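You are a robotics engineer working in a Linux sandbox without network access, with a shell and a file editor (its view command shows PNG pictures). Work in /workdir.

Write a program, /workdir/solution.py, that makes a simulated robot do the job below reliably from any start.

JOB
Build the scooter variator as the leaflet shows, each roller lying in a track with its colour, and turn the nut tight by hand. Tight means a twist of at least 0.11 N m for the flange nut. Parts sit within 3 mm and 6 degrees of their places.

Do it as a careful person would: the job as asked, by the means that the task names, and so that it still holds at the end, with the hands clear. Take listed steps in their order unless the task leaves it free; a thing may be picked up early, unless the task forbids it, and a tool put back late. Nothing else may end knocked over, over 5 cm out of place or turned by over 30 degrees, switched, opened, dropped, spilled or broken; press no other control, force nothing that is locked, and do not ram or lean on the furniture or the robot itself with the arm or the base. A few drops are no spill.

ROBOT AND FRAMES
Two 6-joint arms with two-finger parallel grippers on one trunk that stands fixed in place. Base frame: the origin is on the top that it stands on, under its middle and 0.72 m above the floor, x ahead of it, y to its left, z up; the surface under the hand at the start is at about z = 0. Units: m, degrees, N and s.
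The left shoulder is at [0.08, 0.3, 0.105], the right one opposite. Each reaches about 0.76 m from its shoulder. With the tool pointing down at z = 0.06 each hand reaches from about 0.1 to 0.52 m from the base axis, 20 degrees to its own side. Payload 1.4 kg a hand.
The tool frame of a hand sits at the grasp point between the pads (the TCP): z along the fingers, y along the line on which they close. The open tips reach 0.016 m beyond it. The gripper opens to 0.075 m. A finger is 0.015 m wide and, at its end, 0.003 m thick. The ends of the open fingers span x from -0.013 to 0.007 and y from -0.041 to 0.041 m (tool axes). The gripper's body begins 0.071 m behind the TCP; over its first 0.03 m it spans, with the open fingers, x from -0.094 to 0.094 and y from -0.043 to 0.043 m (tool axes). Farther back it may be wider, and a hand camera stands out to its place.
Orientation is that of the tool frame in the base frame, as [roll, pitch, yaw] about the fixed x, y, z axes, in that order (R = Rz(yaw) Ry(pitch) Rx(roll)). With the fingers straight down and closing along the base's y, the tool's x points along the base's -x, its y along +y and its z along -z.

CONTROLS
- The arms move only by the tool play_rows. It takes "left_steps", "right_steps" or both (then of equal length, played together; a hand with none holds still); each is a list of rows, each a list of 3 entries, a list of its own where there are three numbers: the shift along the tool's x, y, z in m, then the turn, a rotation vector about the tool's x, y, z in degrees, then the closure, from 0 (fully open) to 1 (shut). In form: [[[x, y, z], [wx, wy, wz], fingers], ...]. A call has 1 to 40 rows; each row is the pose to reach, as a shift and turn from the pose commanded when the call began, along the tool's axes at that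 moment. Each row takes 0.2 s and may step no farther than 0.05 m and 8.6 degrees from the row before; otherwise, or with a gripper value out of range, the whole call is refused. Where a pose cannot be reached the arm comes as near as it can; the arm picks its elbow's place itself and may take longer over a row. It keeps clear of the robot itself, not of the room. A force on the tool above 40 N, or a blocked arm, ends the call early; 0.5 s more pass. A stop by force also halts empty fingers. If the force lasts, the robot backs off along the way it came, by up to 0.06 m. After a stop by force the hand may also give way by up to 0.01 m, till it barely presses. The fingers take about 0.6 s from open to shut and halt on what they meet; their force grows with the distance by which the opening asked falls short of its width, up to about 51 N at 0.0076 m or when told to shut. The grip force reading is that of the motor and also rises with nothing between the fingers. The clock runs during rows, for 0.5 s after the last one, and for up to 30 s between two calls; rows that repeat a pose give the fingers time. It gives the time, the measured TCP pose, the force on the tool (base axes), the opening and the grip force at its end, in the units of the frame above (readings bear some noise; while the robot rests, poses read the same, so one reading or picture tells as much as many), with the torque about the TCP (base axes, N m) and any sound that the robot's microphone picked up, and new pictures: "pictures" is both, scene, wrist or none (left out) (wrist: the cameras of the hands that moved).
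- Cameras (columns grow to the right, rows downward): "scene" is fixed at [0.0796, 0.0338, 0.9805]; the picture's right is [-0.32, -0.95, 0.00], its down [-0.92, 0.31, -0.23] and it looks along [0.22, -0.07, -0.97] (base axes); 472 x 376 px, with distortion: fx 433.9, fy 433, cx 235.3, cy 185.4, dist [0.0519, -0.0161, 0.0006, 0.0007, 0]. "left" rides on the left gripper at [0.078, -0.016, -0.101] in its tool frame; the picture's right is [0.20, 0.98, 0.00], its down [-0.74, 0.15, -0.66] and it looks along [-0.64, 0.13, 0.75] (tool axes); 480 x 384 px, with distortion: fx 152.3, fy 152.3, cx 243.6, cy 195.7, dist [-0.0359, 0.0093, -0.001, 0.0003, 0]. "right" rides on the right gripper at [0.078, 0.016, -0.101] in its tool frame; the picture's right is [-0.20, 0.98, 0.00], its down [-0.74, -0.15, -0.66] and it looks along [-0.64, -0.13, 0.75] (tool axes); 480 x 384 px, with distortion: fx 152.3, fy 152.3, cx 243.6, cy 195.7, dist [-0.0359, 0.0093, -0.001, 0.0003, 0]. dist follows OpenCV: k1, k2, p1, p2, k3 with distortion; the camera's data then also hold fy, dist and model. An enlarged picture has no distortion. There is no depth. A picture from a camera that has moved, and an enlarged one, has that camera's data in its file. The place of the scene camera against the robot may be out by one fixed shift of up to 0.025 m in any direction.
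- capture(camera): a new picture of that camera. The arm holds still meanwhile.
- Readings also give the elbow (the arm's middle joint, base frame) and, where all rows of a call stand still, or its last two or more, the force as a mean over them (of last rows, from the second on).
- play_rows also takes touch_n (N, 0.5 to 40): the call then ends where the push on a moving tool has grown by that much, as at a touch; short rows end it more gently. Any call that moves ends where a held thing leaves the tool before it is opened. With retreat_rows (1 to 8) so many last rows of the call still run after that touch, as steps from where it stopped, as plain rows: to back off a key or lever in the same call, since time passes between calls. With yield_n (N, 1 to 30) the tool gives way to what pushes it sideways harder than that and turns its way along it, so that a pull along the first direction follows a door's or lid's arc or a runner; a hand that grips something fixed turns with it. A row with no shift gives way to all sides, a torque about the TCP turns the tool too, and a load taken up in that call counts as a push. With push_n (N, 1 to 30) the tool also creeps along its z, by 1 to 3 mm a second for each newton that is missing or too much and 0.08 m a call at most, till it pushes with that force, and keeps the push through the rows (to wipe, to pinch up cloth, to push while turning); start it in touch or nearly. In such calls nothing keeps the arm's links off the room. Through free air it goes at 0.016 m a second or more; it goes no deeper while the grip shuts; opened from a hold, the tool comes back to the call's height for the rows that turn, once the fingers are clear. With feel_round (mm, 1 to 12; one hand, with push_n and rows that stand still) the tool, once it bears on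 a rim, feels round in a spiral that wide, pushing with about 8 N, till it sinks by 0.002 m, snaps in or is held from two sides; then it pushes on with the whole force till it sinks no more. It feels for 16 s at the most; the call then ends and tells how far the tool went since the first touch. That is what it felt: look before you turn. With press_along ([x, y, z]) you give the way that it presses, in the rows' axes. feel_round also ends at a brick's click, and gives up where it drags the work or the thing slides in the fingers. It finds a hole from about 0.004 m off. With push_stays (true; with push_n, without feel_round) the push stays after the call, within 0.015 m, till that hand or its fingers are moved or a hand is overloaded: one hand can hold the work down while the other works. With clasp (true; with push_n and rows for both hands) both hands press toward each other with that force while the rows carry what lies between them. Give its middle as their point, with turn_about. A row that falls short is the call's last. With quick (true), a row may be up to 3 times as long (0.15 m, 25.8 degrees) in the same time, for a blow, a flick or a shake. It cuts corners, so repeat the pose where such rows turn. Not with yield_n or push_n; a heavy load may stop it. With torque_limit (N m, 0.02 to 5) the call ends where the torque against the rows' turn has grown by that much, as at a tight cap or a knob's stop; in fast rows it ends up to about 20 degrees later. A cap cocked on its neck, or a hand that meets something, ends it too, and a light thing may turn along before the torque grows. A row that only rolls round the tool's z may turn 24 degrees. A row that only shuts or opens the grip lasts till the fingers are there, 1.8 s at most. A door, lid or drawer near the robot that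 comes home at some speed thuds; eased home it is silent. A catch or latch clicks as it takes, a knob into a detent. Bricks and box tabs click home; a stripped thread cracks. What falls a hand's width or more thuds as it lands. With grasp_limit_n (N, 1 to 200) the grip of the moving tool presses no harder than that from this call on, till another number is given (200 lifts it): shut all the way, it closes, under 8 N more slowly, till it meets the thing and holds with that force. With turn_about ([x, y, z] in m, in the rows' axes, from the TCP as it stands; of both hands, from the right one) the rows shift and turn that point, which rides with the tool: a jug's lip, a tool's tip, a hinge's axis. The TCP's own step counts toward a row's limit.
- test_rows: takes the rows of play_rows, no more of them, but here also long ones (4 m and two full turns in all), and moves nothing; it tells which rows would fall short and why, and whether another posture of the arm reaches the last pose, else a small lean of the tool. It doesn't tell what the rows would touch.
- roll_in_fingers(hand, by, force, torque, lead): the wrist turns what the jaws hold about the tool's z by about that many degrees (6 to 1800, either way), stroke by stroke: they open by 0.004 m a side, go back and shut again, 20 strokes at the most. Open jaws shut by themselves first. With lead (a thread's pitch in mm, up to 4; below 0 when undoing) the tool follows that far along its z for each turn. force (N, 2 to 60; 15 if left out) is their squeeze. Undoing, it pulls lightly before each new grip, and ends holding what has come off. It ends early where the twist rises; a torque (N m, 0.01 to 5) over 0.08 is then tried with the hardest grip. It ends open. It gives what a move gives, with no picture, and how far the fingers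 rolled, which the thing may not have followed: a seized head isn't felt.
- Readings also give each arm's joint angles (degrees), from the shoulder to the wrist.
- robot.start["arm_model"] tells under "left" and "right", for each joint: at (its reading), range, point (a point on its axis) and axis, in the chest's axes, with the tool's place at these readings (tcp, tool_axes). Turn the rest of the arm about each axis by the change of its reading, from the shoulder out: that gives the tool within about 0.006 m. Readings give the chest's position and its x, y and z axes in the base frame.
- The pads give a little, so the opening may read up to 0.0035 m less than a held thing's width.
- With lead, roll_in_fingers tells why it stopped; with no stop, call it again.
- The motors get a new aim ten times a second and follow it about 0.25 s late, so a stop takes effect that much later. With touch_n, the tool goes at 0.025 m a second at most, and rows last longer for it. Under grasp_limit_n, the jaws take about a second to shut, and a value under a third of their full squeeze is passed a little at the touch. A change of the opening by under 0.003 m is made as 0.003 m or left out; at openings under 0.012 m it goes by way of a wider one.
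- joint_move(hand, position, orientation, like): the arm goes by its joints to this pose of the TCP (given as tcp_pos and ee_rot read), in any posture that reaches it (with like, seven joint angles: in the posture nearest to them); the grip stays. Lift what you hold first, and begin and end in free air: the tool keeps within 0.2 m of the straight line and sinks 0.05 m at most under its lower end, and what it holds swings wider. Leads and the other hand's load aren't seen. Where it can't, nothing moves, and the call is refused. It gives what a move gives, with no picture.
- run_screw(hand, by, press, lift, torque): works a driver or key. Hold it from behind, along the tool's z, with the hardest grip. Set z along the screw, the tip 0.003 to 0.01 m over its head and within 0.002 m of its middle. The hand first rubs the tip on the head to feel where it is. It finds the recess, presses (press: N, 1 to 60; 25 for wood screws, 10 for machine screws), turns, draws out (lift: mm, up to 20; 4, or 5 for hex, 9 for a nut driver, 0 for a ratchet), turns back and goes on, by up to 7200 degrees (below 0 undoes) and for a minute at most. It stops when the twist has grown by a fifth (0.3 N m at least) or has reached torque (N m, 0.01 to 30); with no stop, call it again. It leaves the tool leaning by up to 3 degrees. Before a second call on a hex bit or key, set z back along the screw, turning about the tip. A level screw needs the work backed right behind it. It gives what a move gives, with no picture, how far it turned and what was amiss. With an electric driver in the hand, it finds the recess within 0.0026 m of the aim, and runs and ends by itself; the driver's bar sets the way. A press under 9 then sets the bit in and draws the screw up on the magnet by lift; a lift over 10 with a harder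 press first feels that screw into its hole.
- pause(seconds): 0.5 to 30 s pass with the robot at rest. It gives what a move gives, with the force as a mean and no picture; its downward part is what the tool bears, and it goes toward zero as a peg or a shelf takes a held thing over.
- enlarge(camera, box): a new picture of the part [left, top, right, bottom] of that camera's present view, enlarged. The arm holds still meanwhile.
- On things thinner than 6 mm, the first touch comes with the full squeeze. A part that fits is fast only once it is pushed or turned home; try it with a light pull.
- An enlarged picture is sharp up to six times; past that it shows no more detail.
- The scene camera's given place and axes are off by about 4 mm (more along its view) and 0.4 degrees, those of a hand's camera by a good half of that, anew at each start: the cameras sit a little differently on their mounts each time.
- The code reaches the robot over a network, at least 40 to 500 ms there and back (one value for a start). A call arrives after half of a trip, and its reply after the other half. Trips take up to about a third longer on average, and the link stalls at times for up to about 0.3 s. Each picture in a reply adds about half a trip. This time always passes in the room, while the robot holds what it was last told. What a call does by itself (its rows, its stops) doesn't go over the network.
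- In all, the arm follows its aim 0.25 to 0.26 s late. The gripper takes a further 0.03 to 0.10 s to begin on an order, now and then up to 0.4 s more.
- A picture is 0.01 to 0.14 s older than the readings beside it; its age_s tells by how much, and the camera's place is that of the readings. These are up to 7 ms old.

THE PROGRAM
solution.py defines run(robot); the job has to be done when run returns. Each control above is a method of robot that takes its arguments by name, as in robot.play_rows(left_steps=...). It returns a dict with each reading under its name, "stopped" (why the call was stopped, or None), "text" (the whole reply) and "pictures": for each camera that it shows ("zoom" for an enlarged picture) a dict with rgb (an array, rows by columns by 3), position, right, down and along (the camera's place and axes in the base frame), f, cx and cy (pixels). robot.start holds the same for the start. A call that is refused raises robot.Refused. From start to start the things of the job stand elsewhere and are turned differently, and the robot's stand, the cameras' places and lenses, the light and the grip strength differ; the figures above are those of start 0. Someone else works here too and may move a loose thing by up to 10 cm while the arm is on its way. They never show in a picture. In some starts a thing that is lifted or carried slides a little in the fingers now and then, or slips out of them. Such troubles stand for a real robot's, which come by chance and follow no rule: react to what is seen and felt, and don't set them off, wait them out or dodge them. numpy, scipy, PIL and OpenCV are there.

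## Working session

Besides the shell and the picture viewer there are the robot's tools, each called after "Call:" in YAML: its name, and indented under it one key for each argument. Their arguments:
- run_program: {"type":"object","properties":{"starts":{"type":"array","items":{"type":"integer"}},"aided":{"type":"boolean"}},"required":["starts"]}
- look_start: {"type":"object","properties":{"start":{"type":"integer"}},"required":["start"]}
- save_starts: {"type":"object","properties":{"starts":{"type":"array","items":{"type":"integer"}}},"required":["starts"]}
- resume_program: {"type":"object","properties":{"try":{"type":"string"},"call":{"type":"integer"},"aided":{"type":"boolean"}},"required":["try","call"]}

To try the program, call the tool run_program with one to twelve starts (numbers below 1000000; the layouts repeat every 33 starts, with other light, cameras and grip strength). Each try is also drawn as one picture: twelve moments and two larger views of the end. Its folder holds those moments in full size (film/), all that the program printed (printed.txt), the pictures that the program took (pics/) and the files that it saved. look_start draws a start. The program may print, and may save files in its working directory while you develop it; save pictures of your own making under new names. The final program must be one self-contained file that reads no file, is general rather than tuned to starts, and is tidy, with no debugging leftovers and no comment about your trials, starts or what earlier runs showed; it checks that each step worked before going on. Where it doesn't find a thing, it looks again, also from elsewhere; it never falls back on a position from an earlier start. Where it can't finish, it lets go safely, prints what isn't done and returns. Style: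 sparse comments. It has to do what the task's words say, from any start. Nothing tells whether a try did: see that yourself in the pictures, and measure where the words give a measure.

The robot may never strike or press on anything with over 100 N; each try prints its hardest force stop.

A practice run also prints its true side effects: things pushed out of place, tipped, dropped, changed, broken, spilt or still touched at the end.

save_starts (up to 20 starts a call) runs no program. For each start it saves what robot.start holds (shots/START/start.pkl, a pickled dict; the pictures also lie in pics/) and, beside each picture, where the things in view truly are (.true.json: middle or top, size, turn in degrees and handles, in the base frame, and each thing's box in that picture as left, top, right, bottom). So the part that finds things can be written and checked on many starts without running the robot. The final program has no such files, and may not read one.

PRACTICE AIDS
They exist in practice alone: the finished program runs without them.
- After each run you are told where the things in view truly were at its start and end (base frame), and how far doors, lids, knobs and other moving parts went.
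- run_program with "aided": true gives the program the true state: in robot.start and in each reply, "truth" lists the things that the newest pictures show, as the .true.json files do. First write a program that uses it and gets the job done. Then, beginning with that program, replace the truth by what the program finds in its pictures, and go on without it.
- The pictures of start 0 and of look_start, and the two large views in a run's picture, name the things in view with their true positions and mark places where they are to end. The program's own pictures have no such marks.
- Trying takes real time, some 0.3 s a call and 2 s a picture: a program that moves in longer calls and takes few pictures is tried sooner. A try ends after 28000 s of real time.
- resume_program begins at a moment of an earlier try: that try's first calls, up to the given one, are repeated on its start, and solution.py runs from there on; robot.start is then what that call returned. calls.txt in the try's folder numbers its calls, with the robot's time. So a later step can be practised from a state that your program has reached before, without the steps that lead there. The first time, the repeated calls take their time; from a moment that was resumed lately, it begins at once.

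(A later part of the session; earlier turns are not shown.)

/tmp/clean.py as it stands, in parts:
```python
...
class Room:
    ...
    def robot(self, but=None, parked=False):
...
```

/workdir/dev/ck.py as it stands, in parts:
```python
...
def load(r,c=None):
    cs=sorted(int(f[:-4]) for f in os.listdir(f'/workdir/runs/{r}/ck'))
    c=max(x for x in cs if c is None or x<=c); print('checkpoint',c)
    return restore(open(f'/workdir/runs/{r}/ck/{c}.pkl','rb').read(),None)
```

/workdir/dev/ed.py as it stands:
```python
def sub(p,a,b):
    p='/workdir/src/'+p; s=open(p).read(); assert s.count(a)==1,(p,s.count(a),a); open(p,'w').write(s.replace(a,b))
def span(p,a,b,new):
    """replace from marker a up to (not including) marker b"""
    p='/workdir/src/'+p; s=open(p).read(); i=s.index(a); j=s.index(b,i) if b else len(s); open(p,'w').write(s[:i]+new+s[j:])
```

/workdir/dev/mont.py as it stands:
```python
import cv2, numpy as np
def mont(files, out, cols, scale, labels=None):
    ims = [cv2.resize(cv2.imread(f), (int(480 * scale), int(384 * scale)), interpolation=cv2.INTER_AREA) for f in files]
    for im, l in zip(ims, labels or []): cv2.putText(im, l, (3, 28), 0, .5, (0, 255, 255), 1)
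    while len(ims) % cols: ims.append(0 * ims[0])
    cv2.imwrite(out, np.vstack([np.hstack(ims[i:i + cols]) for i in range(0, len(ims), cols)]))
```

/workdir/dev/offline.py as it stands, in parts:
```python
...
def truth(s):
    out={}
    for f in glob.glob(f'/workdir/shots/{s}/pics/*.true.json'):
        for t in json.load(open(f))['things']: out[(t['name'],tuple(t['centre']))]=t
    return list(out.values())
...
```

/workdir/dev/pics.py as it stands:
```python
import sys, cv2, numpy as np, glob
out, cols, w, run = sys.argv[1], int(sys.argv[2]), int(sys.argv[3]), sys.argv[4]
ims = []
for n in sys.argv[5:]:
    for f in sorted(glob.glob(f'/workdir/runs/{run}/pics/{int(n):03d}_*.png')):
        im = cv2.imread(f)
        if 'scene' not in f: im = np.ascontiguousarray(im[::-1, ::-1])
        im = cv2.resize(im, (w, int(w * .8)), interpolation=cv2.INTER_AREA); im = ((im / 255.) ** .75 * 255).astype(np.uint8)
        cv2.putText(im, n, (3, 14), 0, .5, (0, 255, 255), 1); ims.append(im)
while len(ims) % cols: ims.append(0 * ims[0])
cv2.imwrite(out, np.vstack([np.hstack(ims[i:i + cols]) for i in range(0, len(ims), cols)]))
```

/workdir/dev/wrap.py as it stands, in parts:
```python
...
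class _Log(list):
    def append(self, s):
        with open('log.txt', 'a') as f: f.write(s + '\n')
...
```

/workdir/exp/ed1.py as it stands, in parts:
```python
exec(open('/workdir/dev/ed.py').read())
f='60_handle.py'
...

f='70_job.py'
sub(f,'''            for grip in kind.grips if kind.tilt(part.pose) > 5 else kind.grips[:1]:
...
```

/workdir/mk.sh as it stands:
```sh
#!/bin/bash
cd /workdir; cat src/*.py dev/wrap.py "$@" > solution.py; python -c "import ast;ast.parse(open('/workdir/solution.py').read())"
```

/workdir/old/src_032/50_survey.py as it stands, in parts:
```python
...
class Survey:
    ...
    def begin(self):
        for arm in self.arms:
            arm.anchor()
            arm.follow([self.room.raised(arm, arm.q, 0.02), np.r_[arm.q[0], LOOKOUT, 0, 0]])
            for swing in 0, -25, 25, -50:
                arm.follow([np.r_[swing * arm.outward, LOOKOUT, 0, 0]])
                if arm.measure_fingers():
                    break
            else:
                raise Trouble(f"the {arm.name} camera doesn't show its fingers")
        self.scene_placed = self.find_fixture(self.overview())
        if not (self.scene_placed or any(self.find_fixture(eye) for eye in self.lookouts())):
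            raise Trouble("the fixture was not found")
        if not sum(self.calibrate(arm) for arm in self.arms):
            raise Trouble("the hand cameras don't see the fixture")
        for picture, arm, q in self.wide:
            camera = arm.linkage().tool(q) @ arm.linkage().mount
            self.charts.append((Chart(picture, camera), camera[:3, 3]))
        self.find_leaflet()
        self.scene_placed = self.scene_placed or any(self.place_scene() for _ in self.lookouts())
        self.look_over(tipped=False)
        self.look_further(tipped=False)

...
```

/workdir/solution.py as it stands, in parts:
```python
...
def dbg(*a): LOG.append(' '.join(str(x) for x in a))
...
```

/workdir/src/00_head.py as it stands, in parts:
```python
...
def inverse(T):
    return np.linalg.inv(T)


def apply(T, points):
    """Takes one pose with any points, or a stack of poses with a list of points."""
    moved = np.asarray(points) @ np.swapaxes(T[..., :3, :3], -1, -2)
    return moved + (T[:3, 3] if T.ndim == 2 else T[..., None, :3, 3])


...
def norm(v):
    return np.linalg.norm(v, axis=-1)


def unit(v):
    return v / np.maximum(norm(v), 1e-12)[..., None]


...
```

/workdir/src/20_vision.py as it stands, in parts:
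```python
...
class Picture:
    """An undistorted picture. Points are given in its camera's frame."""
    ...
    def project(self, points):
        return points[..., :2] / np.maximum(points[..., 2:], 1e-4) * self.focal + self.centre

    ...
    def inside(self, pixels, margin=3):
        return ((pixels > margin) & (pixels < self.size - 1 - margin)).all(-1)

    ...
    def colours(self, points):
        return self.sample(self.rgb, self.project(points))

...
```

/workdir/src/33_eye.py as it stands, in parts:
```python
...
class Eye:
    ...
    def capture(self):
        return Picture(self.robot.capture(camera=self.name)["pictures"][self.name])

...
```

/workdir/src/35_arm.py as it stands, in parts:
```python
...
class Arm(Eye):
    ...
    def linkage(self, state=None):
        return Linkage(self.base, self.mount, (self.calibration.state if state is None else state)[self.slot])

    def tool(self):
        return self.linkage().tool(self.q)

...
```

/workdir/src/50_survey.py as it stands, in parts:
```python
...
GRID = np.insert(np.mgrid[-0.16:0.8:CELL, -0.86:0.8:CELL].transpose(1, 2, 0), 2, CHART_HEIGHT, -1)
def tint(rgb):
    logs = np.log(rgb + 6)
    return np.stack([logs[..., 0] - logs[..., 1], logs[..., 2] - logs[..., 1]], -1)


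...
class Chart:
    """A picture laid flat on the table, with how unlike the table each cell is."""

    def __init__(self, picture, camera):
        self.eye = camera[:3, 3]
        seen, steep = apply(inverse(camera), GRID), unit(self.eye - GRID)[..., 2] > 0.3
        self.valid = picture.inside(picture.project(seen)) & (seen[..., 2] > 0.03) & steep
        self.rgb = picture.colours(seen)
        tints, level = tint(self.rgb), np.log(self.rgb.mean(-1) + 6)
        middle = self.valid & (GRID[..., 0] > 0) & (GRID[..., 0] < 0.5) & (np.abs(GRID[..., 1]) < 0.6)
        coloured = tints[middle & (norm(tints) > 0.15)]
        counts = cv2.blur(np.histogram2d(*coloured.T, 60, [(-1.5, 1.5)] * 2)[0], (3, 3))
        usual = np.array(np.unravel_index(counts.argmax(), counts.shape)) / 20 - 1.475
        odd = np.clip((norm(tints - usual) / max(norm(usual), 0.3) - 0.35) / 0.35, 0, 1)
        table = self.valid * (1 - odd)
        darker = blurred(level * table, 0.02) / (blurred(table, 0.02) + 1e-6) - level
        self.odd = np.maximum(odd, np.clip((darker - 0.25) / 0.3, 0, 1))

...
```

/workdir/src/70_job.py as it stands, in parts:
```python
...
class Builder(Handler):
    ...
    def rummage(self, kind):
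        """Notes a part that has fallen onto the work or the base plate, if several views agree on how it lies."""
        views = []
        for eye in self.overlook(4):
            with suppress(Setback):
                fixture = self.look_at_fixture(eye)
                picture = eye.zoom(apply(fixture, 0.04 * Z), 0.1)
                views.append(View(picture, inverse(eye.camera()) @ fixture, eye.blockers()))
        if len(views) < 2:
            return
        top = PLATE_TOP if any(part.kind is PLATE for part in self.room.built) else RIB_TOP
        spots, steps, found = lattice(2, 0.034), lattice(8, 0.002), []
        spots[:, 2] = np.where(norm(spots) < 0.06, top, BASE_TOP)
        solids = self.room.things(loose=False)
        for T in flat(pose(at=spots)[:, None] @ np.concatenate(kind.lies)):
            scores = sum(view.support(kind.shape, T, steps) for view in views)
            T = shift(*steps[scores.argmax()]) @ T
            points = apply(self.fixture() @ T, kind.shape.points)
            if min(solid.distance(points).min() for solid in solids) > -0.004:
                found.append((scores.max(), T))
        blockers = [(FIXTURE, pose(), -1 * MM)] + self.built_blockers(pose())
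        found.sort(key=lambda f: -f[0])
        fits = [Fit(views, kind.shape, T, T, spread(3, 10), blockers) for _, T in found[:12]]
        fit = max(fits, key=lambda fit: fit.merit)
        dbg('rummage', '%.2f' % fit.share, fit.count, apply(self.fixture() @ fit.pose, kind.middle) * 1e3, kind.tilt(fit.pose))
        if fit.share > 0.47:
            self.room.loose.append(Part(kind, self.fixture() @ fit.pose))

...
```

```bash
cd /workdir && python dev/pics.py view/y.png 4 400 063_start563 144 153 158 159; cat > /tmp/t.py <<'EOF'
exec(open('/workdir/dev/lib.py').read())
import glob, json
def pic(f):
    d = json.load(open(f[:-4] + '.json')); d['rgb'] = cv2.imread(f)[..., ::-1]
    if 'f' not in d: d['f'] = d['fx']
    return Picture(d)
def usual_of(p):
    camera = p.stated; eye = camera[:3, 3]
    G = GRID[::2, ::2]
    seen, steep = apply(inverse(camera), G), unit(eye - G)[..., 2] > 0.3
    valid = p.inside(p.project(seen)) & (seen[..., 2] > 0.03) & steep
    tints = tint(p.colours(seen))
    middle = valid & (G[..., 0] > 0) & (G[..., 0] < 0.5) & (np.abs(G[..., 1]) < 0.6)
    c = tints[middle & (norm(tints) > 0.15)]
    counts = cv2.blur(np.histogram2d(*c.T, 60, [(-1.5, 1.5)] * 2)[0], (3, 3))
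    return np.array(np.unravel_index(counts.argmax(), counts.shape)) / 20 - 1.475
for r in sorted(glob.glob('/workdir/runs/06[123]_*')):
    out = []
    for f in sorted(glob.glob(r + '/pics/*.png')):
        if 'zoom' in f or '/000_' in f: continue
        out.append(f.split('_')[-1][0] + '%.2f,%.2f' % tuple(usual_of(pic(f))))
    print(r[-3:], ' '.join(out[:16]))
EOF
python /tmp/t.py
```

```text
550 s-0.38,-0.08 l0.02,-0.33 r-0.38,-0.08 s-0.38,-0.08 r-0.38,-0.08 r-0.38,-0.08 r-0.38,-0.08 r-0.38,-0.08 l0.02,-0.28 s-0.38,-0.08 r-0.38,-0.08
551 s-0.43,-0.08 l-0.38,-0.08 r-0.43,-0.08 s-0.43,-0.08
552 s-0.43,0.02 r-0.48,0.02 r-0.48,0.02 r-0.48,0.02 l-0.38,0.02 r-0.48,0.02 r-0.48,0.02 r-0.48,0.07 r-0.48,0.02 r-0.48,0.02 l-0.38,0.02 l-0.43,0.02
553 s-0.33,-0.03 l-0.38,-0.03 r-0.48,0.07 s-0.33,-0.03 s-0.33,-0.03
554 s-0.38,-0.03 r-0.38,-0.03 l-0.38,-0.08 r-0.38,-0.08 r-0.38,-0.03 r-0.38,-0.03 r-0.38,-0.03 r-0.38,-0.03 l-0.38,-0.08 r-0.38,-0.03 r-0.38,-0.03
555 s-0.43,-0.08 l-0.43,-0.08 r-0.48,-0.03 s-0.43,-0.03 r-0.48,-0.03
556 s-0.33,-0.12 l-0.33,-0.12 r-0.48,-0.08 s-0.33,-0.12
557 s-0.43,-0.08 r-0.38,-0.08 l-0.43,-0.08 r-0.38,-0.08 r-0.38,-0.08 r-0.38,-0.08 r-0.38,-0.08 r-0.38,-0.08 l-0.43,-0.08 l-0.43,-0.08
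558 s-0.38,-0.03 l-0.38,-0.03 r-0.43,-0.03 s-0.38,-0.03
559 s-0.38,-0.08 l-0.38,-0.08 r-0.33,-0.08 s-0.38,-0.08 r-0.33,-0.08
560 s-0.33,-0.08 l-0.48,0.02 r-0.33,-0.08 s-0.33,-0.08 r-0.33,-0.08
561 s-0.43,-0.03 l-0.38,-0.03 r-0.43,0.02 s-0.43,-0.03
562 s-0.43,-0.03 l-0.38,-0.03 r-0.38,-0.08 s-0.43,-0.03
563 s-0.38,-0.03 r-0.38,-0.03 l-0.38,-0.08 r-0.38,-0.03 r-0.38,-0.03 r-0.38,-0.03 r-0.38,-0.03 r-0.38,-0.03 l-0.38,-0.08 l-0.38,-0.08 l-0.38,-0.08 l0.32,-0.38 r-0.38,-0.03 r-0.38,-0.03 r-0.38,-0.03 r-0.38,-0.03
564 s-0.43,0.02 l-0.38,-0.03 r-0.43,0.07 s-0.43,0.02 r-0.43,0.07
565 s-0.38,-0.08 l-0.38,-0.08 r-0.38,-0.08 s-0.38,-0.08 r-0.43,-0.08 r-0.43,-0.08 r-0.38,-0.08
566 s-0.48,-0.03 l-0.38,-0.08 r-0.38,-0.08 s-0.48,-0.03 r-0.38,-0.08
567 s-0.38,-0.03 l-0.38,-0.08 r-0.43,-0.08 s-0.38,-0.03 s-0.38,-0.03
568 s-0.38,-0.12 l-0.28,-0.18 r-0.38,-0.12 s-0.38,-0.12 s-0.38,-0.12
569 s-0.38,-0.08 l-0.48,0.02 r-0.38,-0.08 s-0.38,-0.08
570 s-0.43,-0.03 r-0.43,-0.03 r-0.43,-0.03 l-0.43,-0.03 r-0.43,-0.03 r-0.43,-0.03 r-0.43,-0.03 r-0.43,-0.03 r-0.43,-0.03 l-0.43,-0.03 r-0.43,-0.03 r-0.43,-0.03 r-0.43,-0.03 r-0.43,-0.03 l-0.43,-0.03
571 s-0.43,0.02 l-0.38,-0.03 r-0.43,-0.03 s-0.43,0.02 r-0.43,-0.03 r-0.43,-0.03
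563 s-0.38,-0.03 r-0.38,-0.03 l-0.38,-0.08 r-0.38,-0.03 r-0.38,-0.03 r-0.38,-0.03 r-0.38,-0.03 r-0.38,-0.03 l-0.38,-0.08 l-0.38,-0.08 l-0.38,-0.08 l0.32,-0.38
```

View /workdir/view/y.png

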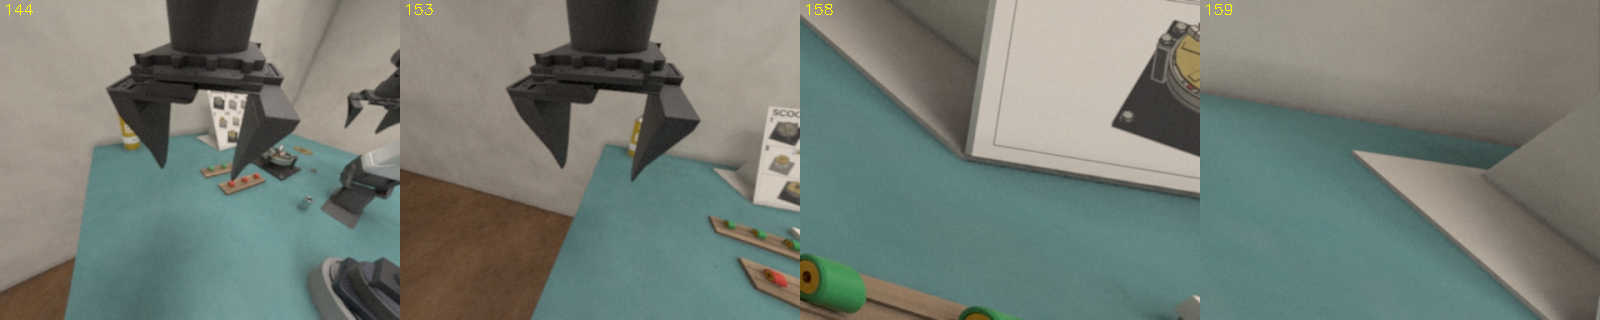

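```bash
cd /workdir && ls runs/061_start550/pics | grep -E "(left|right|scene).png" | tr '\n' ' '; python dev/pics.py view/y.png 4 400 061_start550 $(ls runs/061_start550/pics | grep -E "_(left|right).png" | grep -v "^000" | cut -d_ -f1 | sed -n '1p;2p;7p') 0 >/dev/null; grep -n "def __init__(self, robot, name, calibration)" -A4 src/33_eye.py; sed -n 100,112p src/50_survey.py; sed -n 286,325p src/50_survey.py
```

```text
000_left.png 000_right.png 000_scene.png 022_scene.png 027_left.png 048_right.png 067_scene.png 088_right.png 096_right.png 100_right.png 106_right.png 112_left.png 845_scene.png 887_right.png 9:    def __init__(self, robot, name, calibration):
10-        self.robot, self.name, self.calibration = robot, name, calibration
11-        self.lens = Picture(robot.start["pictures"][name])
12-
13-    def blockers(self):

    def built_blockers(self, seen, but=None):
        return [(part.kind.shape, seen @ part.pose, 0.7 * MM) for part in self.room.built if part.kind is not but]

    def find_fixture(self, eye):
        chart = Chart(eye.capture(), eye.camera())
        spots = chart.spots(chart.odd, 0.07, 0.2)
        spots = np.array([eye.onto(spot, 0.025) for spot in spots if 0.1 < spot[0] < 0.6]).reshape(-1, 3)
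        for spot in spots[~self.hidden(eye, spots)][:4]:
            picture = eye.zoom(spot, 0.13)
            fit = eye.locate(picture, FIXTURE, [shift(*spot[:2]) @ spins(5)], 0.04, tries=6)
            if fit and fit.share > 0.5 and fit.count > 300:
                self.first_fixture = fit.place
        self.scene_placed = self.find_fixture(self.overview())
        if not (self.scene_placed or any(self.find_fixture(eye) for eye in self.lookouts())):
            raise Trouble("the fixture was not found")
        if not sum(self.calibrate(arm) for arm in self.arms):
            raise Trouble("the hand cameras don't see the fixture")
        self.charts = [Chart(picture, arm.linkage().tool(q) @ arm.linkage().mount) for picture, arm, q in self.wide]
        self.find_leaflet()
        self.scene_placed = self.scene_placed or any(self.place_scene() for _ in self.lookouts())
        self.look_over(tipped=False)
        self.look_further(tipped=False)

    def place_scene(self):
        """Learns where the scene camera is, unless the fixture is hidden from it."""
        middle = apply(self.fixture(), 0.03 * Z)
        if self.hidden(self.scene, middle[None])[0]:
            return False
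        return self.sight_fixture(self.scene, self.scene.zoom(middle, 0.13)) is not None

    def look_over(self, tipped=True):
        if self.scene_placed:
            self.look_round(self.overview(), tipped)

    def look_round(self, eye, tipped=True):
        """Forgets the parts whose places show bare table, and looks for all that are missing."""
        chart = Chart(eye.capture(), eye.camera())
        bare = chart.valid & (chart.odd < 0.3)
        if eye is self.scene:
            self.bare = np.where(chart.valid, bare, self.bare)
            self.room.loose = [part for part in self.room.loose if chart.table_around(part.middle(), 0.008) < 0.9]
        else:
            self.bare |= bare
        if self.room.leaflet is None:
            self.charts.append(chart)
            self.find_leaflet()
        self.find_parts(eye, chart, tipped)

    def look_further(self, tipped=True):
        eyes = self.lookouts()
        while self.missing() and (eye := next(eyes, None)):
            self.look_round(eye, tipped)
```

View /workdir/view/y.png

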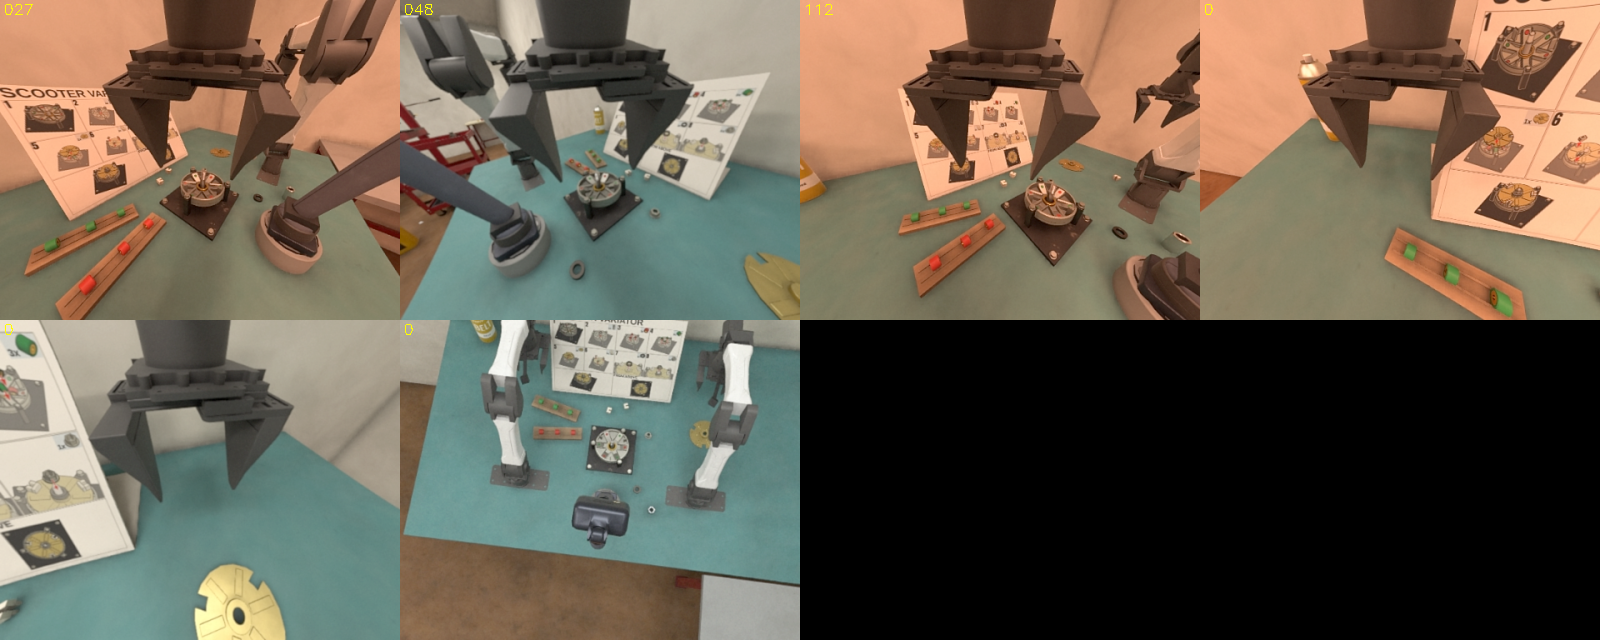

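```bash
cd /workdir && cat > /tmp/t2.py <<'EOF'
exec(open('/tmp/t.py').read().split("for r in sorted")[0])
seen = {}
for d in sorted(glob.glob('/workdir/runs/*_start*')) + sorted(glob.glob('/workdir/shots/*')):
    s = int(d.split('start')[-1].split('/')[-1])
    if s not in seen and glob.glob(d + '/pics/000_left.png') and glob.glob(d + '/pics/000_left.json'): seen[s] = d
rows = []
for s, d in sorted(seen.items()):
    for c in 'scene', 'left', 'right':
        f = d + f'/pics/000_{c}.png'
        p = pic(f); rows.append((s, c, usual_of(p), p.rgb.mean(), p.grain))
U = np.array([r[2] for r in rows]); m = np.median(U, 0); print(len(seen), 'starts; median', m, 'std', U.std(0))
for r in sorted(rows, key=lambda r: -norm(r[2] - m))[:14]: print(r[0], r[1], (r[2] - m).round(2), round(r[3]), round(r[4], 2))
L = np.array([r[3] for r in rows]); print('level', np.percentile(L, [0, 1, 5, 50, 95, 99, 100]).round()); G = np.array([r[4] for r in rows]); print('grain', np.percentile(G, [0, 5, 50, 95, 99, 100]).round(2))
pickle.dump(seen, open('/tmp/seen.pkl', 'wb'))
EOF
sed -i '1i import pickle' /tmp/t2.py; python /tmp/t2.py; grep -n "redness\|greenness\|brassiness\|tint(" src/*.py | cut -c1-150
```

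```text
104 starts; median [-0.375 -0.025] std [0.048 0.051]
550 left [ 0.45 -0.3 ] 110 0.6
304 left [-0.15  0.1 ] 101 0.54
568 left [ 0.1  -0.15] 96 0.69
547 left [ 0.05 -0.15] 97 0.64
27 left [-0.15  0.  ] 109 1.08
402 left [-0.15  0.  ] 93 0.58
532 right [ 0.   -0.15] 97 0.46
23 scene [-0.1  0.1] 95 1.03
29 scene [-0.1  0.1] 105 1.16
33 right [-0.1  0.1] 104 0.66
553 right [-0.1  0.1] 98 0.5
13 scene [ 0.1 -0.1] 90 0.91
3 right [-0.1   0.05] 100 0.77
32 left [-0.1   0.05] 115 0.81
level [ 67.  74.  81.  96. 119. 127. 133.]
grain [0.37 0.45 0.73 1.13 1.28 1.38]
src/50_survey.py:10:def tint(rgb):
src/50_survey.py:15:def redness(rgb):
src/50_survey.py:16:    return np.clip((tint(rgb)[..., 0] - 0.55) / 0.3, 0, 1)
src/50_survey.py:19:def greenness(rgb):
src/50_survey.py:20:    return np.clip((-tint(rgb).max(-1) - 0.22) / 0.2, 0, 1)
src/50_survey.py:23:def brassiness(rgb):
src/50_survey.py:24:    return np.clip((-tint(rgb)[..., 1] - 0.25) / 0.2, 0, 1) * (1 - greenness(rgb)) * (1 - redness(rgb))
src/50_survey.py:30:    return kind not in ROLLERS or (redness if kind is RED else greenness)(rgb).mean() > 0.25
src/50_survey.py:45:        tints, level = tint(self.rgb), np.log(self.rgb.mean(-1) + 6)
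src/50_survey.py:179:        for image, size, kinds in [(redness(chart.rgb), 0.01, [RED]), (greenness(chart.rgb), 0.01, [GREEN]),
src/50_survey.py:180:                                   (brassiness(chart.rgb), 0.045, [PLATE]),
src/50_survey.py:245:                    self.dots += redness(rgb) - greenness(rgb)
```

```bash
cd /workdir && cat > /tmp/t3.py <<'EOF'
import pickle
exec(open('/tmp/t.py').read().split("for r in sorted")[0])
seen = pickle.load(open('/tmp/seen.pkl', 'rb'))
rows = []
for s, d in sorted(seen.items()):
    for c in 'scene', 'left', 'right':
        p = pic(d + f'/pics/000_{c}.png'); rgb = p.rgb.reshape(-1, 3); level = rgb.mean(1)
        ws = [np.median(rgb[level > np.percentile(level, q)], 0) for q in (80, 90, 95)]
        rows.append((s, c, usual_of(p), [tint(w) for w in ws]))
U = np.array([r[2] for r in rows]); W = np.array([r[3] for r in rows]); cam = np.array([r[1] for r in rows])
for k in range(3):
    for c in 'scene', 'left', 'right':
        m = cam == c; D = U[m] - W[m, k]
        print(k, c, 'white', np.median(W[m, k], 0).round(3), 'raw std', U[m].std(0).round(3), 'corrected', np.median(D, 0).round(3), D.std(0).round(3), 'worst', np.abs(D - np.median(D, 0)).max(0).round(2))
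i = [k for k, r in enumerate(rows) if r[0] == 550 and r[1] == 'left'][0]; print(U[i], W[i])
EOF
python /tmp/t3.py; sed -n 1,24p src/20_vision.py; sed -n 1,30p src/33_eye.py
```

```text
0 scene white [ 0.02  -0.061] raw std [0.041 0.047] corrected [-0.406  0.017] [0.019 0.021] worst [0.05 0.06]
0 left white [ 0.04  -0.087] raw std [0.062 0.056] corrected [-0.433  0.048] [0.023 0.025] worst [0.12 0.06]
0 right white [ 0.033 -0.125] raw std [0.036 0.049] corrected [-0.438  0.082] [0.023 0.046] worst [0.11 0.14]
1 scene white [ 0.019 -0.056] raw std [0.041 0.047] corrected [-0.408  0.01 ] [0.019 0.022] worst [0.04 0.06]
1 left white [ 0.031 -0.071] raw std [0.062 0.056] corrected [-0.425  0.025] [0.023 0.021] worst [0.16 0.07]
1 right white [ 0.026 -0.074] raw std [0.036 0.049] corrected [-0.428  0.031] [0.019 0.035] worst [0.09 0.21]
2 scene white [ 0.012 -0.036] raw std [0.041 0.047] corrected [-0.402 -0.015] [0.021 0.027] worst [0.06 0.08]
2 left white [ 0.031 -0.07 ] raw std [0.062 0.056] corrected [-0.424  0.024] [0.025 0.019] worst [0.19 0.05]
2 right white [ 0.027 -0.076] raw std [0.036 0.049] corrected [-0.431  0.027] [0.022 0.035] worst [0.11 0.13]
[ 0.075 -0.325] [[ 0.387 -0.32 ]
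 [ 0.34  -0.322]
 [ 0.307 -0.32 ]]
# ---------------------------------------------------------------- pictures

class Picture:
    """An undistorted picture. Points are given in its camera's frame."""

    def __init__(self, data):
        self.focal = np.array([data["f"], data.get("fy", data["f"])], float)
        self.centre = np.array([data["cx"], data["cy"]], float)
        self.stated = pose(rigid([data["right"], data["down"], data["along"]]), data["position"])
        rgb = np.ascontiguousarray(data["rgb"], np.uint8)
        if data.get("dist") is not None:
            K = np.array([[self.focal[0], 0, self.centre[0]], [0, self.focal[1], self.centre[1]], [0, 0, 1]])
            dist = np.array(data["dist"], float)
            grid = cv2.initUndistortRectifyMap(K, dist, None, K, rgb.shape[1::-1], cv2.CV_32FC1)
            rgb = cv2.remap(rgb, *grid, cv2.INTER_CUBIC, borderMode=cv2.BORDER_REPLICATE)
        self.size = np.array(rgb.shape[1::-1])
        self.rgb = cv2.GaussianBlur(rgb.astype(np.float32), (0, 0), 0.8)
        self.slopes = [cv2.Sobel(self.rgb, -1, 1 - i, i, scale=1 / 8) for i in (0, 1)]
        self.grain = max(0.25, float(np.percentile(norm(self.slopes[0]), 40)))
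        self.channels = {}

    def project(self, points):
        return points[..., :2] / np.maximum(points[..., 2:], 1e-4) * self.focal + self.centre



# ---------------------------------------------------------------- cameras

class Eye:
    """A camera whose true pose the calibration learns."""
    NOISE = spread(0.35, 0.1)

    def __init__(self, robot, name, calibration):
        self.robot, self.name, self.calibration = robot, name, calibration
        self.lens = Picture(robot.start["pictures"][name])

    def blockers(self):
        return []

    def capture(self):
        return Picture(self.robot.capture(camera=self.name)["pictures"][self.name])

    def zoom(self, point, radius):
        seen, size = apply(inverse(self.camera()), point), self.lens.size
        half = size / 2 * np.clip(radius * norm(seen) / seen[2] ** 2 * self.lens.focal[1] / (size[1] / 2), 1 / 6, 1)
        centre = np.clip(self.lens.project(seen), half, size - half)
        box = np.round([centre - half, centre + half]).astype(int).ravel().tolist()
        return Picture(self.robot.enlarge(camera=self.name, box=box)["pictures"]["zoom"])

    def onto(self, point, height):
        """Where the line of sight through a point meets that height."""
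        eye = self.camera()[:3, 3]
        return eye + (point - eye) * (height - eye[2]) / (point[2] - eye[2])
```

```bash
cd /workdir && cat > /tmp/t4.py <<'EOF'
import pickle
exec(open('/tmp/t.py').read().split("for r in sorted")[0])
import collections
acc = collections.defaultdict(list)
fs = sorted(glob.glob('/workdir/shots/*/pics/000_*.true.json'))
print(len(fs)); print(open(fs[0]).read()[:500])
for f in fs:
    png = f.replace('.true.json', '.png'); rgb = cv2.imread(png)[..., ::-1].astype(np.float32)
    flatrgb = rgb.reshape(-1, 3); level = flatrgb.mean(1); white = np.median(flatrgb[level > np.percentile(level, 80)], 0)
    T = json.load(open(f)); T = T if isinstance(T, list) else T.get('things', T)
    for t in T:
        b = t.get('box'); n = t['name']
        if not b or not any(k in n for k in ('roller', 'plate')): continue
        l, u, r, d = b
        if r - l < 5 or d - u < 5 or l < 2 or u < 2 or r > rgb.shape[1] - 2 or d > rgb.shape[0] - 2: continue
        patch = rgb[int(u + .25 * (d - u)):int(d - .25 * (d - u)) + 1, int(l + .25 * (r - l)):int(r - .25 * (r - l)) + 1].reshape(-1, 3)
        c = np.median(patch, 0); acc[n, 'scene' in f].append(np.r_[tint(c), tint(c * white.mean() / white)])
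for k, v in sorted(acc.items()):
    v = np.array(v); print(k, len(v)); print('  raw', np.percentile(v[:, :2], [10, 50, 90], axis=0).T.round(2).tolist(), ' wb', np.percentile(v[:, 2:], [10, 50, 90], axis=0).T.round(2).tolist())
EOF
python /tmp/t4.py
```

```text
135
{"time_s": 0.0, "things": [{"name": "long steel sleeve", "centre": [0.471, -0.087, 0.019], "size": [0.021, 0.021, 0.039], "yaw": -13.0, "tilt": 0, "foot_top_z": [0.0, 0.039]}, {"name": "red roller", "centre": [0.264, 0.239, 0.019], "size": [0.018, 0.018, 0.014], "yaw": -172.0, "tilt": 90, "foot_top_z": [0.01, 0.028]}, {"name": "red roller", "centre": [0.271, 0.184, 0.019], "size": [0.018, 0.018, 0.014], "yaw": -172.0, "tilt": 90, "foot_top_z": [0.01, 0.028]}, {"name": "red roller", "centre": [0.
('green roller', False) 125
  raw [[-0.88, -0.83, -0.62], [-0.67, -0.59, -0.52]]  wb [[-0.89, -0.84, -0.67], [-0.56, -0.52, -0.49]]
('green roller', True) 132
  raw [[-0.75, -0.67, -0.46], [-0.63, -0.56, -0.47]]  wb [[-0.76, -0.69, -0.5], [-0.55, -0.5, -0.46]]
('grooved roller strip', False) 34
  raw [[-0.04, 0.1, 0.16], [-0.32, -0.24, -0.18]]  wb [[-0.06, 0.08, 0.12], [-0.21, -0.18, -0.13]]
('grooved roller strip', True) 85
  raw [[-0.04, 0.11, 0.22], [-0.3, -0.24, -0.17]]  wb [[-0.05, 0.1, 0.19], [-0.23, -0.17, -0.14]]
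('notched ramp plate', False) 30
  raw [[0.05, 0.12, 0.14], [-0.57, -0.53, -0.42]]  wb [[0.05, 0.09, 0.11], [-0.46, -0.41, -0.31]]
('notched ramp plate', True) 45
  raw [[0.06, 0.12, 0.16], [-0.59, -0.54, -0.44]]  wb [[0.08, 0.1, 0.12], [-0.52, -0.48, -0.42]]
('red roller', False) 10
  raw [[0.98, 1.08, 1.15], [-0.23, -0.12, -0.05]]  wb [[0.99, 1.08, 1.16], [-0.18, -0.06, -0.03]]
('red roller', True) 131
  raw [[0.88, 1.02, 1.09], [-0.27, -0.18, -0.11]]  wb [[0.89, 1.0, 1.07], [-0.2, -0.12, -0.06]]
```

```bash
cd /workdir && python - <<'EOF'
exec(open('dev/ed.py').read())
sub('20_vision.py', '''    def __init__(self, data):
        self.focal''', '''    def __init__(self, data, gains=1.0):
        self.focal''')
sub('20_vision.py', 'cv2.GaussianBlur(rgb.astype(np.float32), (0, 0), 0.8)', 'cv2.GaussianBlur(rgb * np.float32(gains), (0, 0), 0.8)')
sub('20_vision.py', '''    def project(self, points):
        return points[..., :2] /''', '''    def balance(self):
        """Gains that turn the brightest fifth of the picture, paper and walls, to a warm white."""
        level = self.rgb.mean(-1)
        gains = [1.03, 1, 0.92] / np.median(self.rgb[level >= np.percentile(level, 80)], 0)
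        return gains / gains.mean()

    def project(self, points):
        return points[..., :2] /''')
sub('33_eye.py', '''        self.lens = Picture(robot.start["pictures"][name])
''', '''        self.lens = Picture(robot.start["pictures"][name])
        self.gains, self.tints = self.lens.balance(), np.zeros((60, 60))
''')
sub('33_eye.py', '["pictures"][self.name])', '["pictures"][self.name], self.gains)')
sub('33_eye.py', '["pictures"]["zoom"])', '["pictures"]["zoom"], self.gains)')
sub('50_survey.py', '''    """A picture laid flat on the table, with how unlike the table each cell is."""

    def __init__(self, picture, camera):
''', '''    """A picture laid flat on the table, with how unlike the table each cell is.

    It adds to the tally of the tints that its camera has seen; the commonest is the table's."""

    def __init__(self, picture, camera, tally):
''')
sub('50_survey.py', '''        counts = cv2.blur(np.histogram2d(*coloured.T, 60, [(-1.5, 1.5)] * 2)[0], (3, 3))
        usual = np.array(np.unravel_index(counts.argmax(), counts.shape)) / 20 - 1.475
''', '''        tally += cv2.blur(np.histogram2d(*coloured.T, tally.shape, [(-1.5, 1.5)] * 2)[0], (3, 3))
        usual = (np.array(np.unravel_index(tally.argmax(), tally.shape)) + 0.5) * 3 / tally.shape - 1.5
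''')
s = open('src/50_survey.py').read()
assert s.count('Chart(eye.capture(), eye.camera())') == 2
open('src/50_survey.py', 'w').write(s.replace('Chart(eye.capture(), eye.camera())', 'Chart(eye.capture(), eye.camera(), eye.tints)'))
sub('50_survey.py', '''        self.charts = [Chart(picture, arm.linkage().tool(q) @ arm.linkage().mount) for picture, arm, q in self.wide]
''', '''        for picture, arm, q in self.wide:
            self.charts.append(Chart(picture, arm.linkage().tool(q) @ arm.linkage().mount, arm.tints))
''')
sub('70_job.py', '''        fit = max(fits, key=lambda fit: fit.merit)
''', '''        fit = max(fits, key=lambda fit: fit.merit, default=None)
''')
EOF
grep -n "default=None)" -A4 src/70_job.py | tail -7; grep -n "self.charts" src/*.py
```

```text
149-        return fixture, inverse(seen) @ fit.pose
--
217:        fit = max(fits, key=lambda fit: fit.merit, default=None)
218-        dbg('rummage', '%.2f' % fit.share, fit.count, apply(self.fixture() @ fit.pose, kind.middle) * 1e3, kind.tilt(fit.pose))
219-        if fit.share > 0.47:
220-            self.room.loose.append(Part(kind, self.fixture() @ fit.pose))
221-
src/50_survey.py:84:        self.room, self.first_fixture, self.charts, self.wide = Room(self.arms), None, [], []
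src/50_survey.py:130:            return sum(np.nansum(chart.at(chart.odd, paper) - chart.at(chart.odd, table), 1) for chart in self.charts)
src/50_survey.py:294:            self.charts.append(Chart(picture, arm.linkage().tool(q) @ arm.linkage().mount, arm.tints))
src/50_survey.py:321:            self.charts.append(chart)
```

```bash
cd /workdir && python - <<'EOF'
exec(open('dev/ed.py').read())
sub('70_job.py', '''        if fit.share > 0.47:
''', '''        if fit and fit.share > 0.47:
''')
EOF
cat > exp/cast.py <<'EOF'

# development only: strong artificial colour casts on all three cameras
_Plain = _Robot
class _Robot(_Plain):
    def __init__(self, robot):
        _Plain.__init__(self, robot)
        rng = np.random.default_rng(int(robot.start['pictures']['scene']['rgb'].sum()))
        casts = [(0.45, 0, -0.3), (-0.35, 0, 0.35), (0.25, 0, 0.25), (-0.25, 0, -0.25)]
        self._g = {c: np.exp(casts[i]) / np.exp(casts[i]).mean() for c, i in zip(('scene', 'left', 'right'), rng.permutation(4))}
        dbg('CASTS', self._g)
        self.start = dict(robot.start); self.start['pictures'] = {c: self._c(p, c) for c, p in robot.start['pictures'].items()}
    def _c(self, p, c): return dict(p, rgb=(p['rgb'] * self._g[c]).clip(0, 255).astype(np.uint8))
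    def __getattr__(self, name):
        f = _Plain.__getattr__(self, name)
        def call(**k):
            r = f(**k)
            if 'camera' in k: r['pictures'] = {n: self._c(p, k['camera']) for n, p in r['pictures'].items()}
            return r
        return call
EOF
./mk.sh exp/cast.py && tail -30 solution.py | head -12
```

```text
        f = getattr(self._r, name)
        def call(**k):
            r = f(**k); NCALL[0] += 1
            if r.get('stopped') or 'sound' in str(list(r)) or name == 'roll_in_fingers': dbg('CALL', NCALL[0], name, r.get('stopped'), '|', r['text'][:200 + 900 * (name == 'roll_in_fingers')].replace('\n', ' '), [(a, b) for a, b in r.items() if 'sound' in a])
            return r
        return call
_run = run
def run(robot):
    try: _run(_Robot(robot))
    except Exception as e:
        import traceback; dbg(traceback.format_exc()); print('FAILED', repr(e)); robot.pause(seconds=3); robot.capture(camera='scene')
```

Call:
run_program:
  starts: [596,629,572,573]

```text
start 596: the program ran to its end; ended at 3580 s after 2037 calls; force stops 0; side effects: none; picture: runs/064_start596/film.png
truly, at the start (base frame, m): long steel sleeve middle [0.122, -0.155, 0.019], turned -100.0 degrees; red roller middle [0.278, -0.021, 0.019], turned 174.0 degrees; red roller middle [0.272, -0.076, 0.019], turned 174.0 degrees; red roller middle [0.267, -0.131, 0.019], turned 174.0 degrees; green roller middle [0.369, -0.012, 0.019], turned 173.0 degrees; green roller middle [0.362, -0.066, 0.019], turned 173.0 degrees; green roller middle [0.356, -0.121, 0.019], turned 173.0 degrees; notched ramp plate middle [0.306, -0.637, 0.006], turned -71.0 degrees; white slide piece middle [0.4, -0.177, 0.009], turned -101.0 degrees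; white slide piece middle [0.076, -0.64, 0.009], turned -12.0 degrees; white slide piece middle [0.383, -0.286, 0.009], turned -81.0 degrees; short black spacer middle [0.369, -0.448, 0.004], turned 153.0 degrees; leaflet middle [0.601, -0.361, 0.133], turned -86.0 degrees; grooved roller strip middle [0.362, -0.066, 0.006], turned -97.0 degrees; grooved roller strip middle [0.272, -0.076, 0.006], turned -96.0 degrees; belt spray can middle [0.675, 0.2, 0.095], turned -65.0 degrees
truly, at the end (base frame, m): notched ramp plate middle [0.295, -0.3, 0.068], turned -90.0 degrees; white slide piece middle [0.252, -0.3, 0.067], turned 180.0 degrees; white slide piece middle [0.316, -0.336, 0.067], turned -62.0 degrees; white slide piece middle [0.316, -0.264, 0.067], turned 60.0 degrees; short black spacer middle [0.295, -0.3, 0.078], turned -13.0 degrees; flange nut middle [0.295, -0.3, 0.088], turned 90.0 degrees
Setback: the sleeve slipped
Setback: the sleeve is not where it was
Setback: no sleeve is to be seen
Setback: the sleeve is not where it was
Setback: no sleeve is to be seen
Setback: the sleeve is out of reach
Setback: the sleeve is not where it was
Setback: no sleeve is to be seen
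Setback: no sleeve is to be seen
Setback: the sleeve is not where it was
Setback: the sleeve is not where it was
Setback: the slide piece is out of reach
The variator is built and its nut is tight.

start 629: the program ran to its end; ended at 1028 s after 862 calls; force stops 0; side effects: none; picture: runs/064_start629/film.png
truly, at the start (base frame, m): long steel sleeve middle [0.122, -0.155, 0.019], turned -100.0 degrees; red roller middle [0.278, -0.021, 0.019], turned 174.0 degrees; red roller middle [0.272, -0.076, 0.019], turned 174.0 degrees; red roller middle [0.267, -0.131, 0.019], turned 174.0 degrees; green roller middle [0.369, -0.012, 0.019], turned 173.0 degrees; green roller middle [0.362, -0.066, 0.019], turned 173.0 degrees; green roller middle [0.356, -0.121, 0.019], turned 173.0 degrees; notched ramp plate middle [0.306, -0.637, 0.006], turned -71.0 degrees; white slide piece middle [0.4, -0.177, 0.009], turned -101.0 degrees; white slide piece middle [0.076, -0.64, 0.009], turned -12.0 degrees; white slide piece middle [0.383, -0.286, 0.009], turned -81.0 degrees; short black spacer middle [0.369, -0.448, 0.004], turned 153.0 degrees; flange nut middle [0.184, -0.424, 0.006], turned 21.0 degrees; leaflet middle [0.601, -0.361, 0.133], turned -86.0 degrees; grooved roller strip middle [0.362, -0.066, 0.006], turned -97.0 degrees; grooved roller strip middle [0.272, -0.076, 0.006], turned -96.0 degrees
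truly, at the end (base frame, m): long steel sleeve middle [0.295, -0.3, 0.043], turned -70.0 degrees; red roller middle [0.316, -0.288, 0.053], turned 29.0 degrees; red roller middle [0.295, -0.324, 0.053], turned -90.0 degrees; red roller middle [0.274, -0.288, 0.053], turned 150.0 degrees; green roller middle [0.295, -0.276, 0.053], turned 91.0 degrees; green roller middle [0.274, -0.312, 0.053], turned -150.0 degrees; notched ramp plate middle [0.295, -0.3, 0.068], turned 149.0 degrees; white slide piece middle [0.253, -0.3, 0.067], turned -179.0 degrees; white slide piece middle [0.316, -0.337, 0.067], turned -60.0 degrees; white slide piece middle [0.316, -0.264, 0.067], turned 60.0 degrees; short black spacer middle [0.295, -0.3, 0.078], turned 121.0 degrees; flange nut middle [0.295, -0.3, 0.088], turned 148.0 degrees
The variator is built and its nut is tight.

start 572: the program ran to its end; ended at 1226 s after 970 calls; force stops 0; side effects: none; picture: runs/064_start572/film.png
truly, at the start (base frame, m): long steel sleeve middle [0.207, -0.208, 0.019], turned -178.0 degrees; red roller middle [0.22, 0.103, 0.019], turned 160.0 degrees; red roller middle [0.2, 0.051, 0.019], turned 160.0 degrees; red roller middle [0.181, 0.0, 0.019], turned 160.0 degrees; green roller middle [0.399, 0.102, 0.019], turned -162.0 degrees; green roller middle [0.417, 0.049, 0.019], turned -162.0 degrees; green roller middle [0.434, -0.003, 0.019], turned -162.0 degrees; notched ramp plate middle [0.34, -0.39, 0.006], turned 82.0 degrees; white slide piece middle [0.201, -0.354, 0.009], turned 68.0 degrees; white slide piece middle [0.386, -0.291, 0.009], turned 31.0 degrees; white slide piece middle [0.145, -0.181, 0.009], turned 156.0 degrees; short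 black spacer middle [0.394, -0.227, 0.004], turned -124.0 degrees; flange nut middle [0.165, -0.474, 0.006], turned 168.0 degrees; grooved roller strip middle [0.416, 0.049, 0.006], turned -72.0 degrees; leaflet middle [0.618, -0.115, 0.133], turned -90.0 degrees; belt spray can middle [0.675, 0.4, 0.095], turned -65.0 degrees
truly, at the end (base frame, m): long steel sleeve middle [0.295, -0.1, 0.043], turned -44.0 degrees; red roller middle [0.317, -0.088, 0.053], turned -150.0 degrees; red roller middle [0.295, -0.125, 0.053], turned 90.0 degrees; red roller middle [0.275, -0.088, 0.053], turned 149.0 degrees; green roller middle [0.295, -0.076, 0.053], turned 89.0 degrees; green roller middle [0.316, -0.112, 0.053], turned 150.0 degrees; green roller middle [0.274, -0.112, 0.053], turned -150.0 degrees; notched ramp plate middle [0.295, -0.1, 0.068], turned -91.0 degrees; white slide piece middle [0.316, -0.136, 0.067], turned -61.0 degrees; white slide piece middle [0.317, -0.063, 0.067], turned 60.0 degrees; white slide piece middle [0.253, -0.1, 0.067], turned 180.0 degrees; short black spacer middle [0.295, -0.1, 0.078], turned 68.0 degrees; flange nut middle [0.295, -0.1, 0.088], turned 148.0 degrees
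Setback: the ramp plate slipped
The variator is built and its nut is tight.

start 573: the program ran to its end; ended at 1420 s after 819 calls; force stops 0; side effects: none; picture: runs/064_start573/film.png
truly, at the start (base frame, m): long steel sleeve middle [0.41, 0.052, 0.019], turned 113.0 degrees; red roller middle [0.198, 0.151, 0.019], turned 157.0 degrees; red roller middle [0.176, 0.1, 0.019], turned 157.0 degrees; red roller middle [0.155, 0.05, 0.019], turned 157.0 degrees; green roller middle [0.415, 0.3, 0.019], turned -176.0 degrees; green roller middle [0.418, 0.245, 0.019], turned -176.0 degrees; green roller middle [0.422, 0.191, 0.019], turned -176.0 degrees; notched ramp plate middle [0.408, -0.154, 0.006], turned -75.0 degrees; white slide piece middle [0.258, -0.115, 0.009], turned -112.0 degrees; white slide piece middle [0.207, -0.196, 0.009], turned 104.0 degrees; white slide piece middle [0.298, -0.371, 0.009], turned -10.0 degrees; flange nut middle [0.17, -0.025, 0.006], turned -140.0 degrees; grooved roller strip middle [0.418, 0.245, 0.006], turned -86.0 degrees; leaflet middle [0.596, 0.057, 0.133], turned -88.0 degrees; grooved roller strip middle [0.176, 0.1, 0.006], turned -113.0 degrees; belt spray can middle [0.675, 0.5, 0.095], turned -65.0 degrees
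truly, at the end (base frame, m): long steel sleeve middle [0.295, 0.0, 0.043], turned 83.0 degrees; red roller middle [0.273, 0.012, 0.053], turned 151.0 degrees; red roller middle [0.315, 0.012, 0.053], turned 29.0 degrees; red roller middle [0.295, -0.024, 0.053], turned -90.0 degrees; green roller middle [0.274, -0.012, 0.053], turned -150.0 degrees; green roller middle [0.316, -0.012, 0.053], turned -29.0 degrees; green roller middle [0.295, 0.024, 0.053], turned 90.0 degrees; notched ramp plate middle [0.295, 0.0, 0.068], turned 149.0 degrees; white slide piece middle [0.316, 0.036, 0.067], turned 60.0 degrees; white slide piece middle [0.253, 0.0, 0.067], turned 180.0 degrees; white slide piece middle [0.315, -0.036, 0.067], turned -61.0 degrees; short black spacer middle [0.295, 0.0, 0.078], turned 174.0 degrees; flange nut middle [0.295, 0.0, 0.088], turned 89.0 degrees; grooved roller strip middle [0.418, 0.245, 0.006], turned -86.0 degrees; grooved roller strip middle [0.176, 0.1, 0.006], turned -113.0 degrees
The variator is built and its nut is tight.
```

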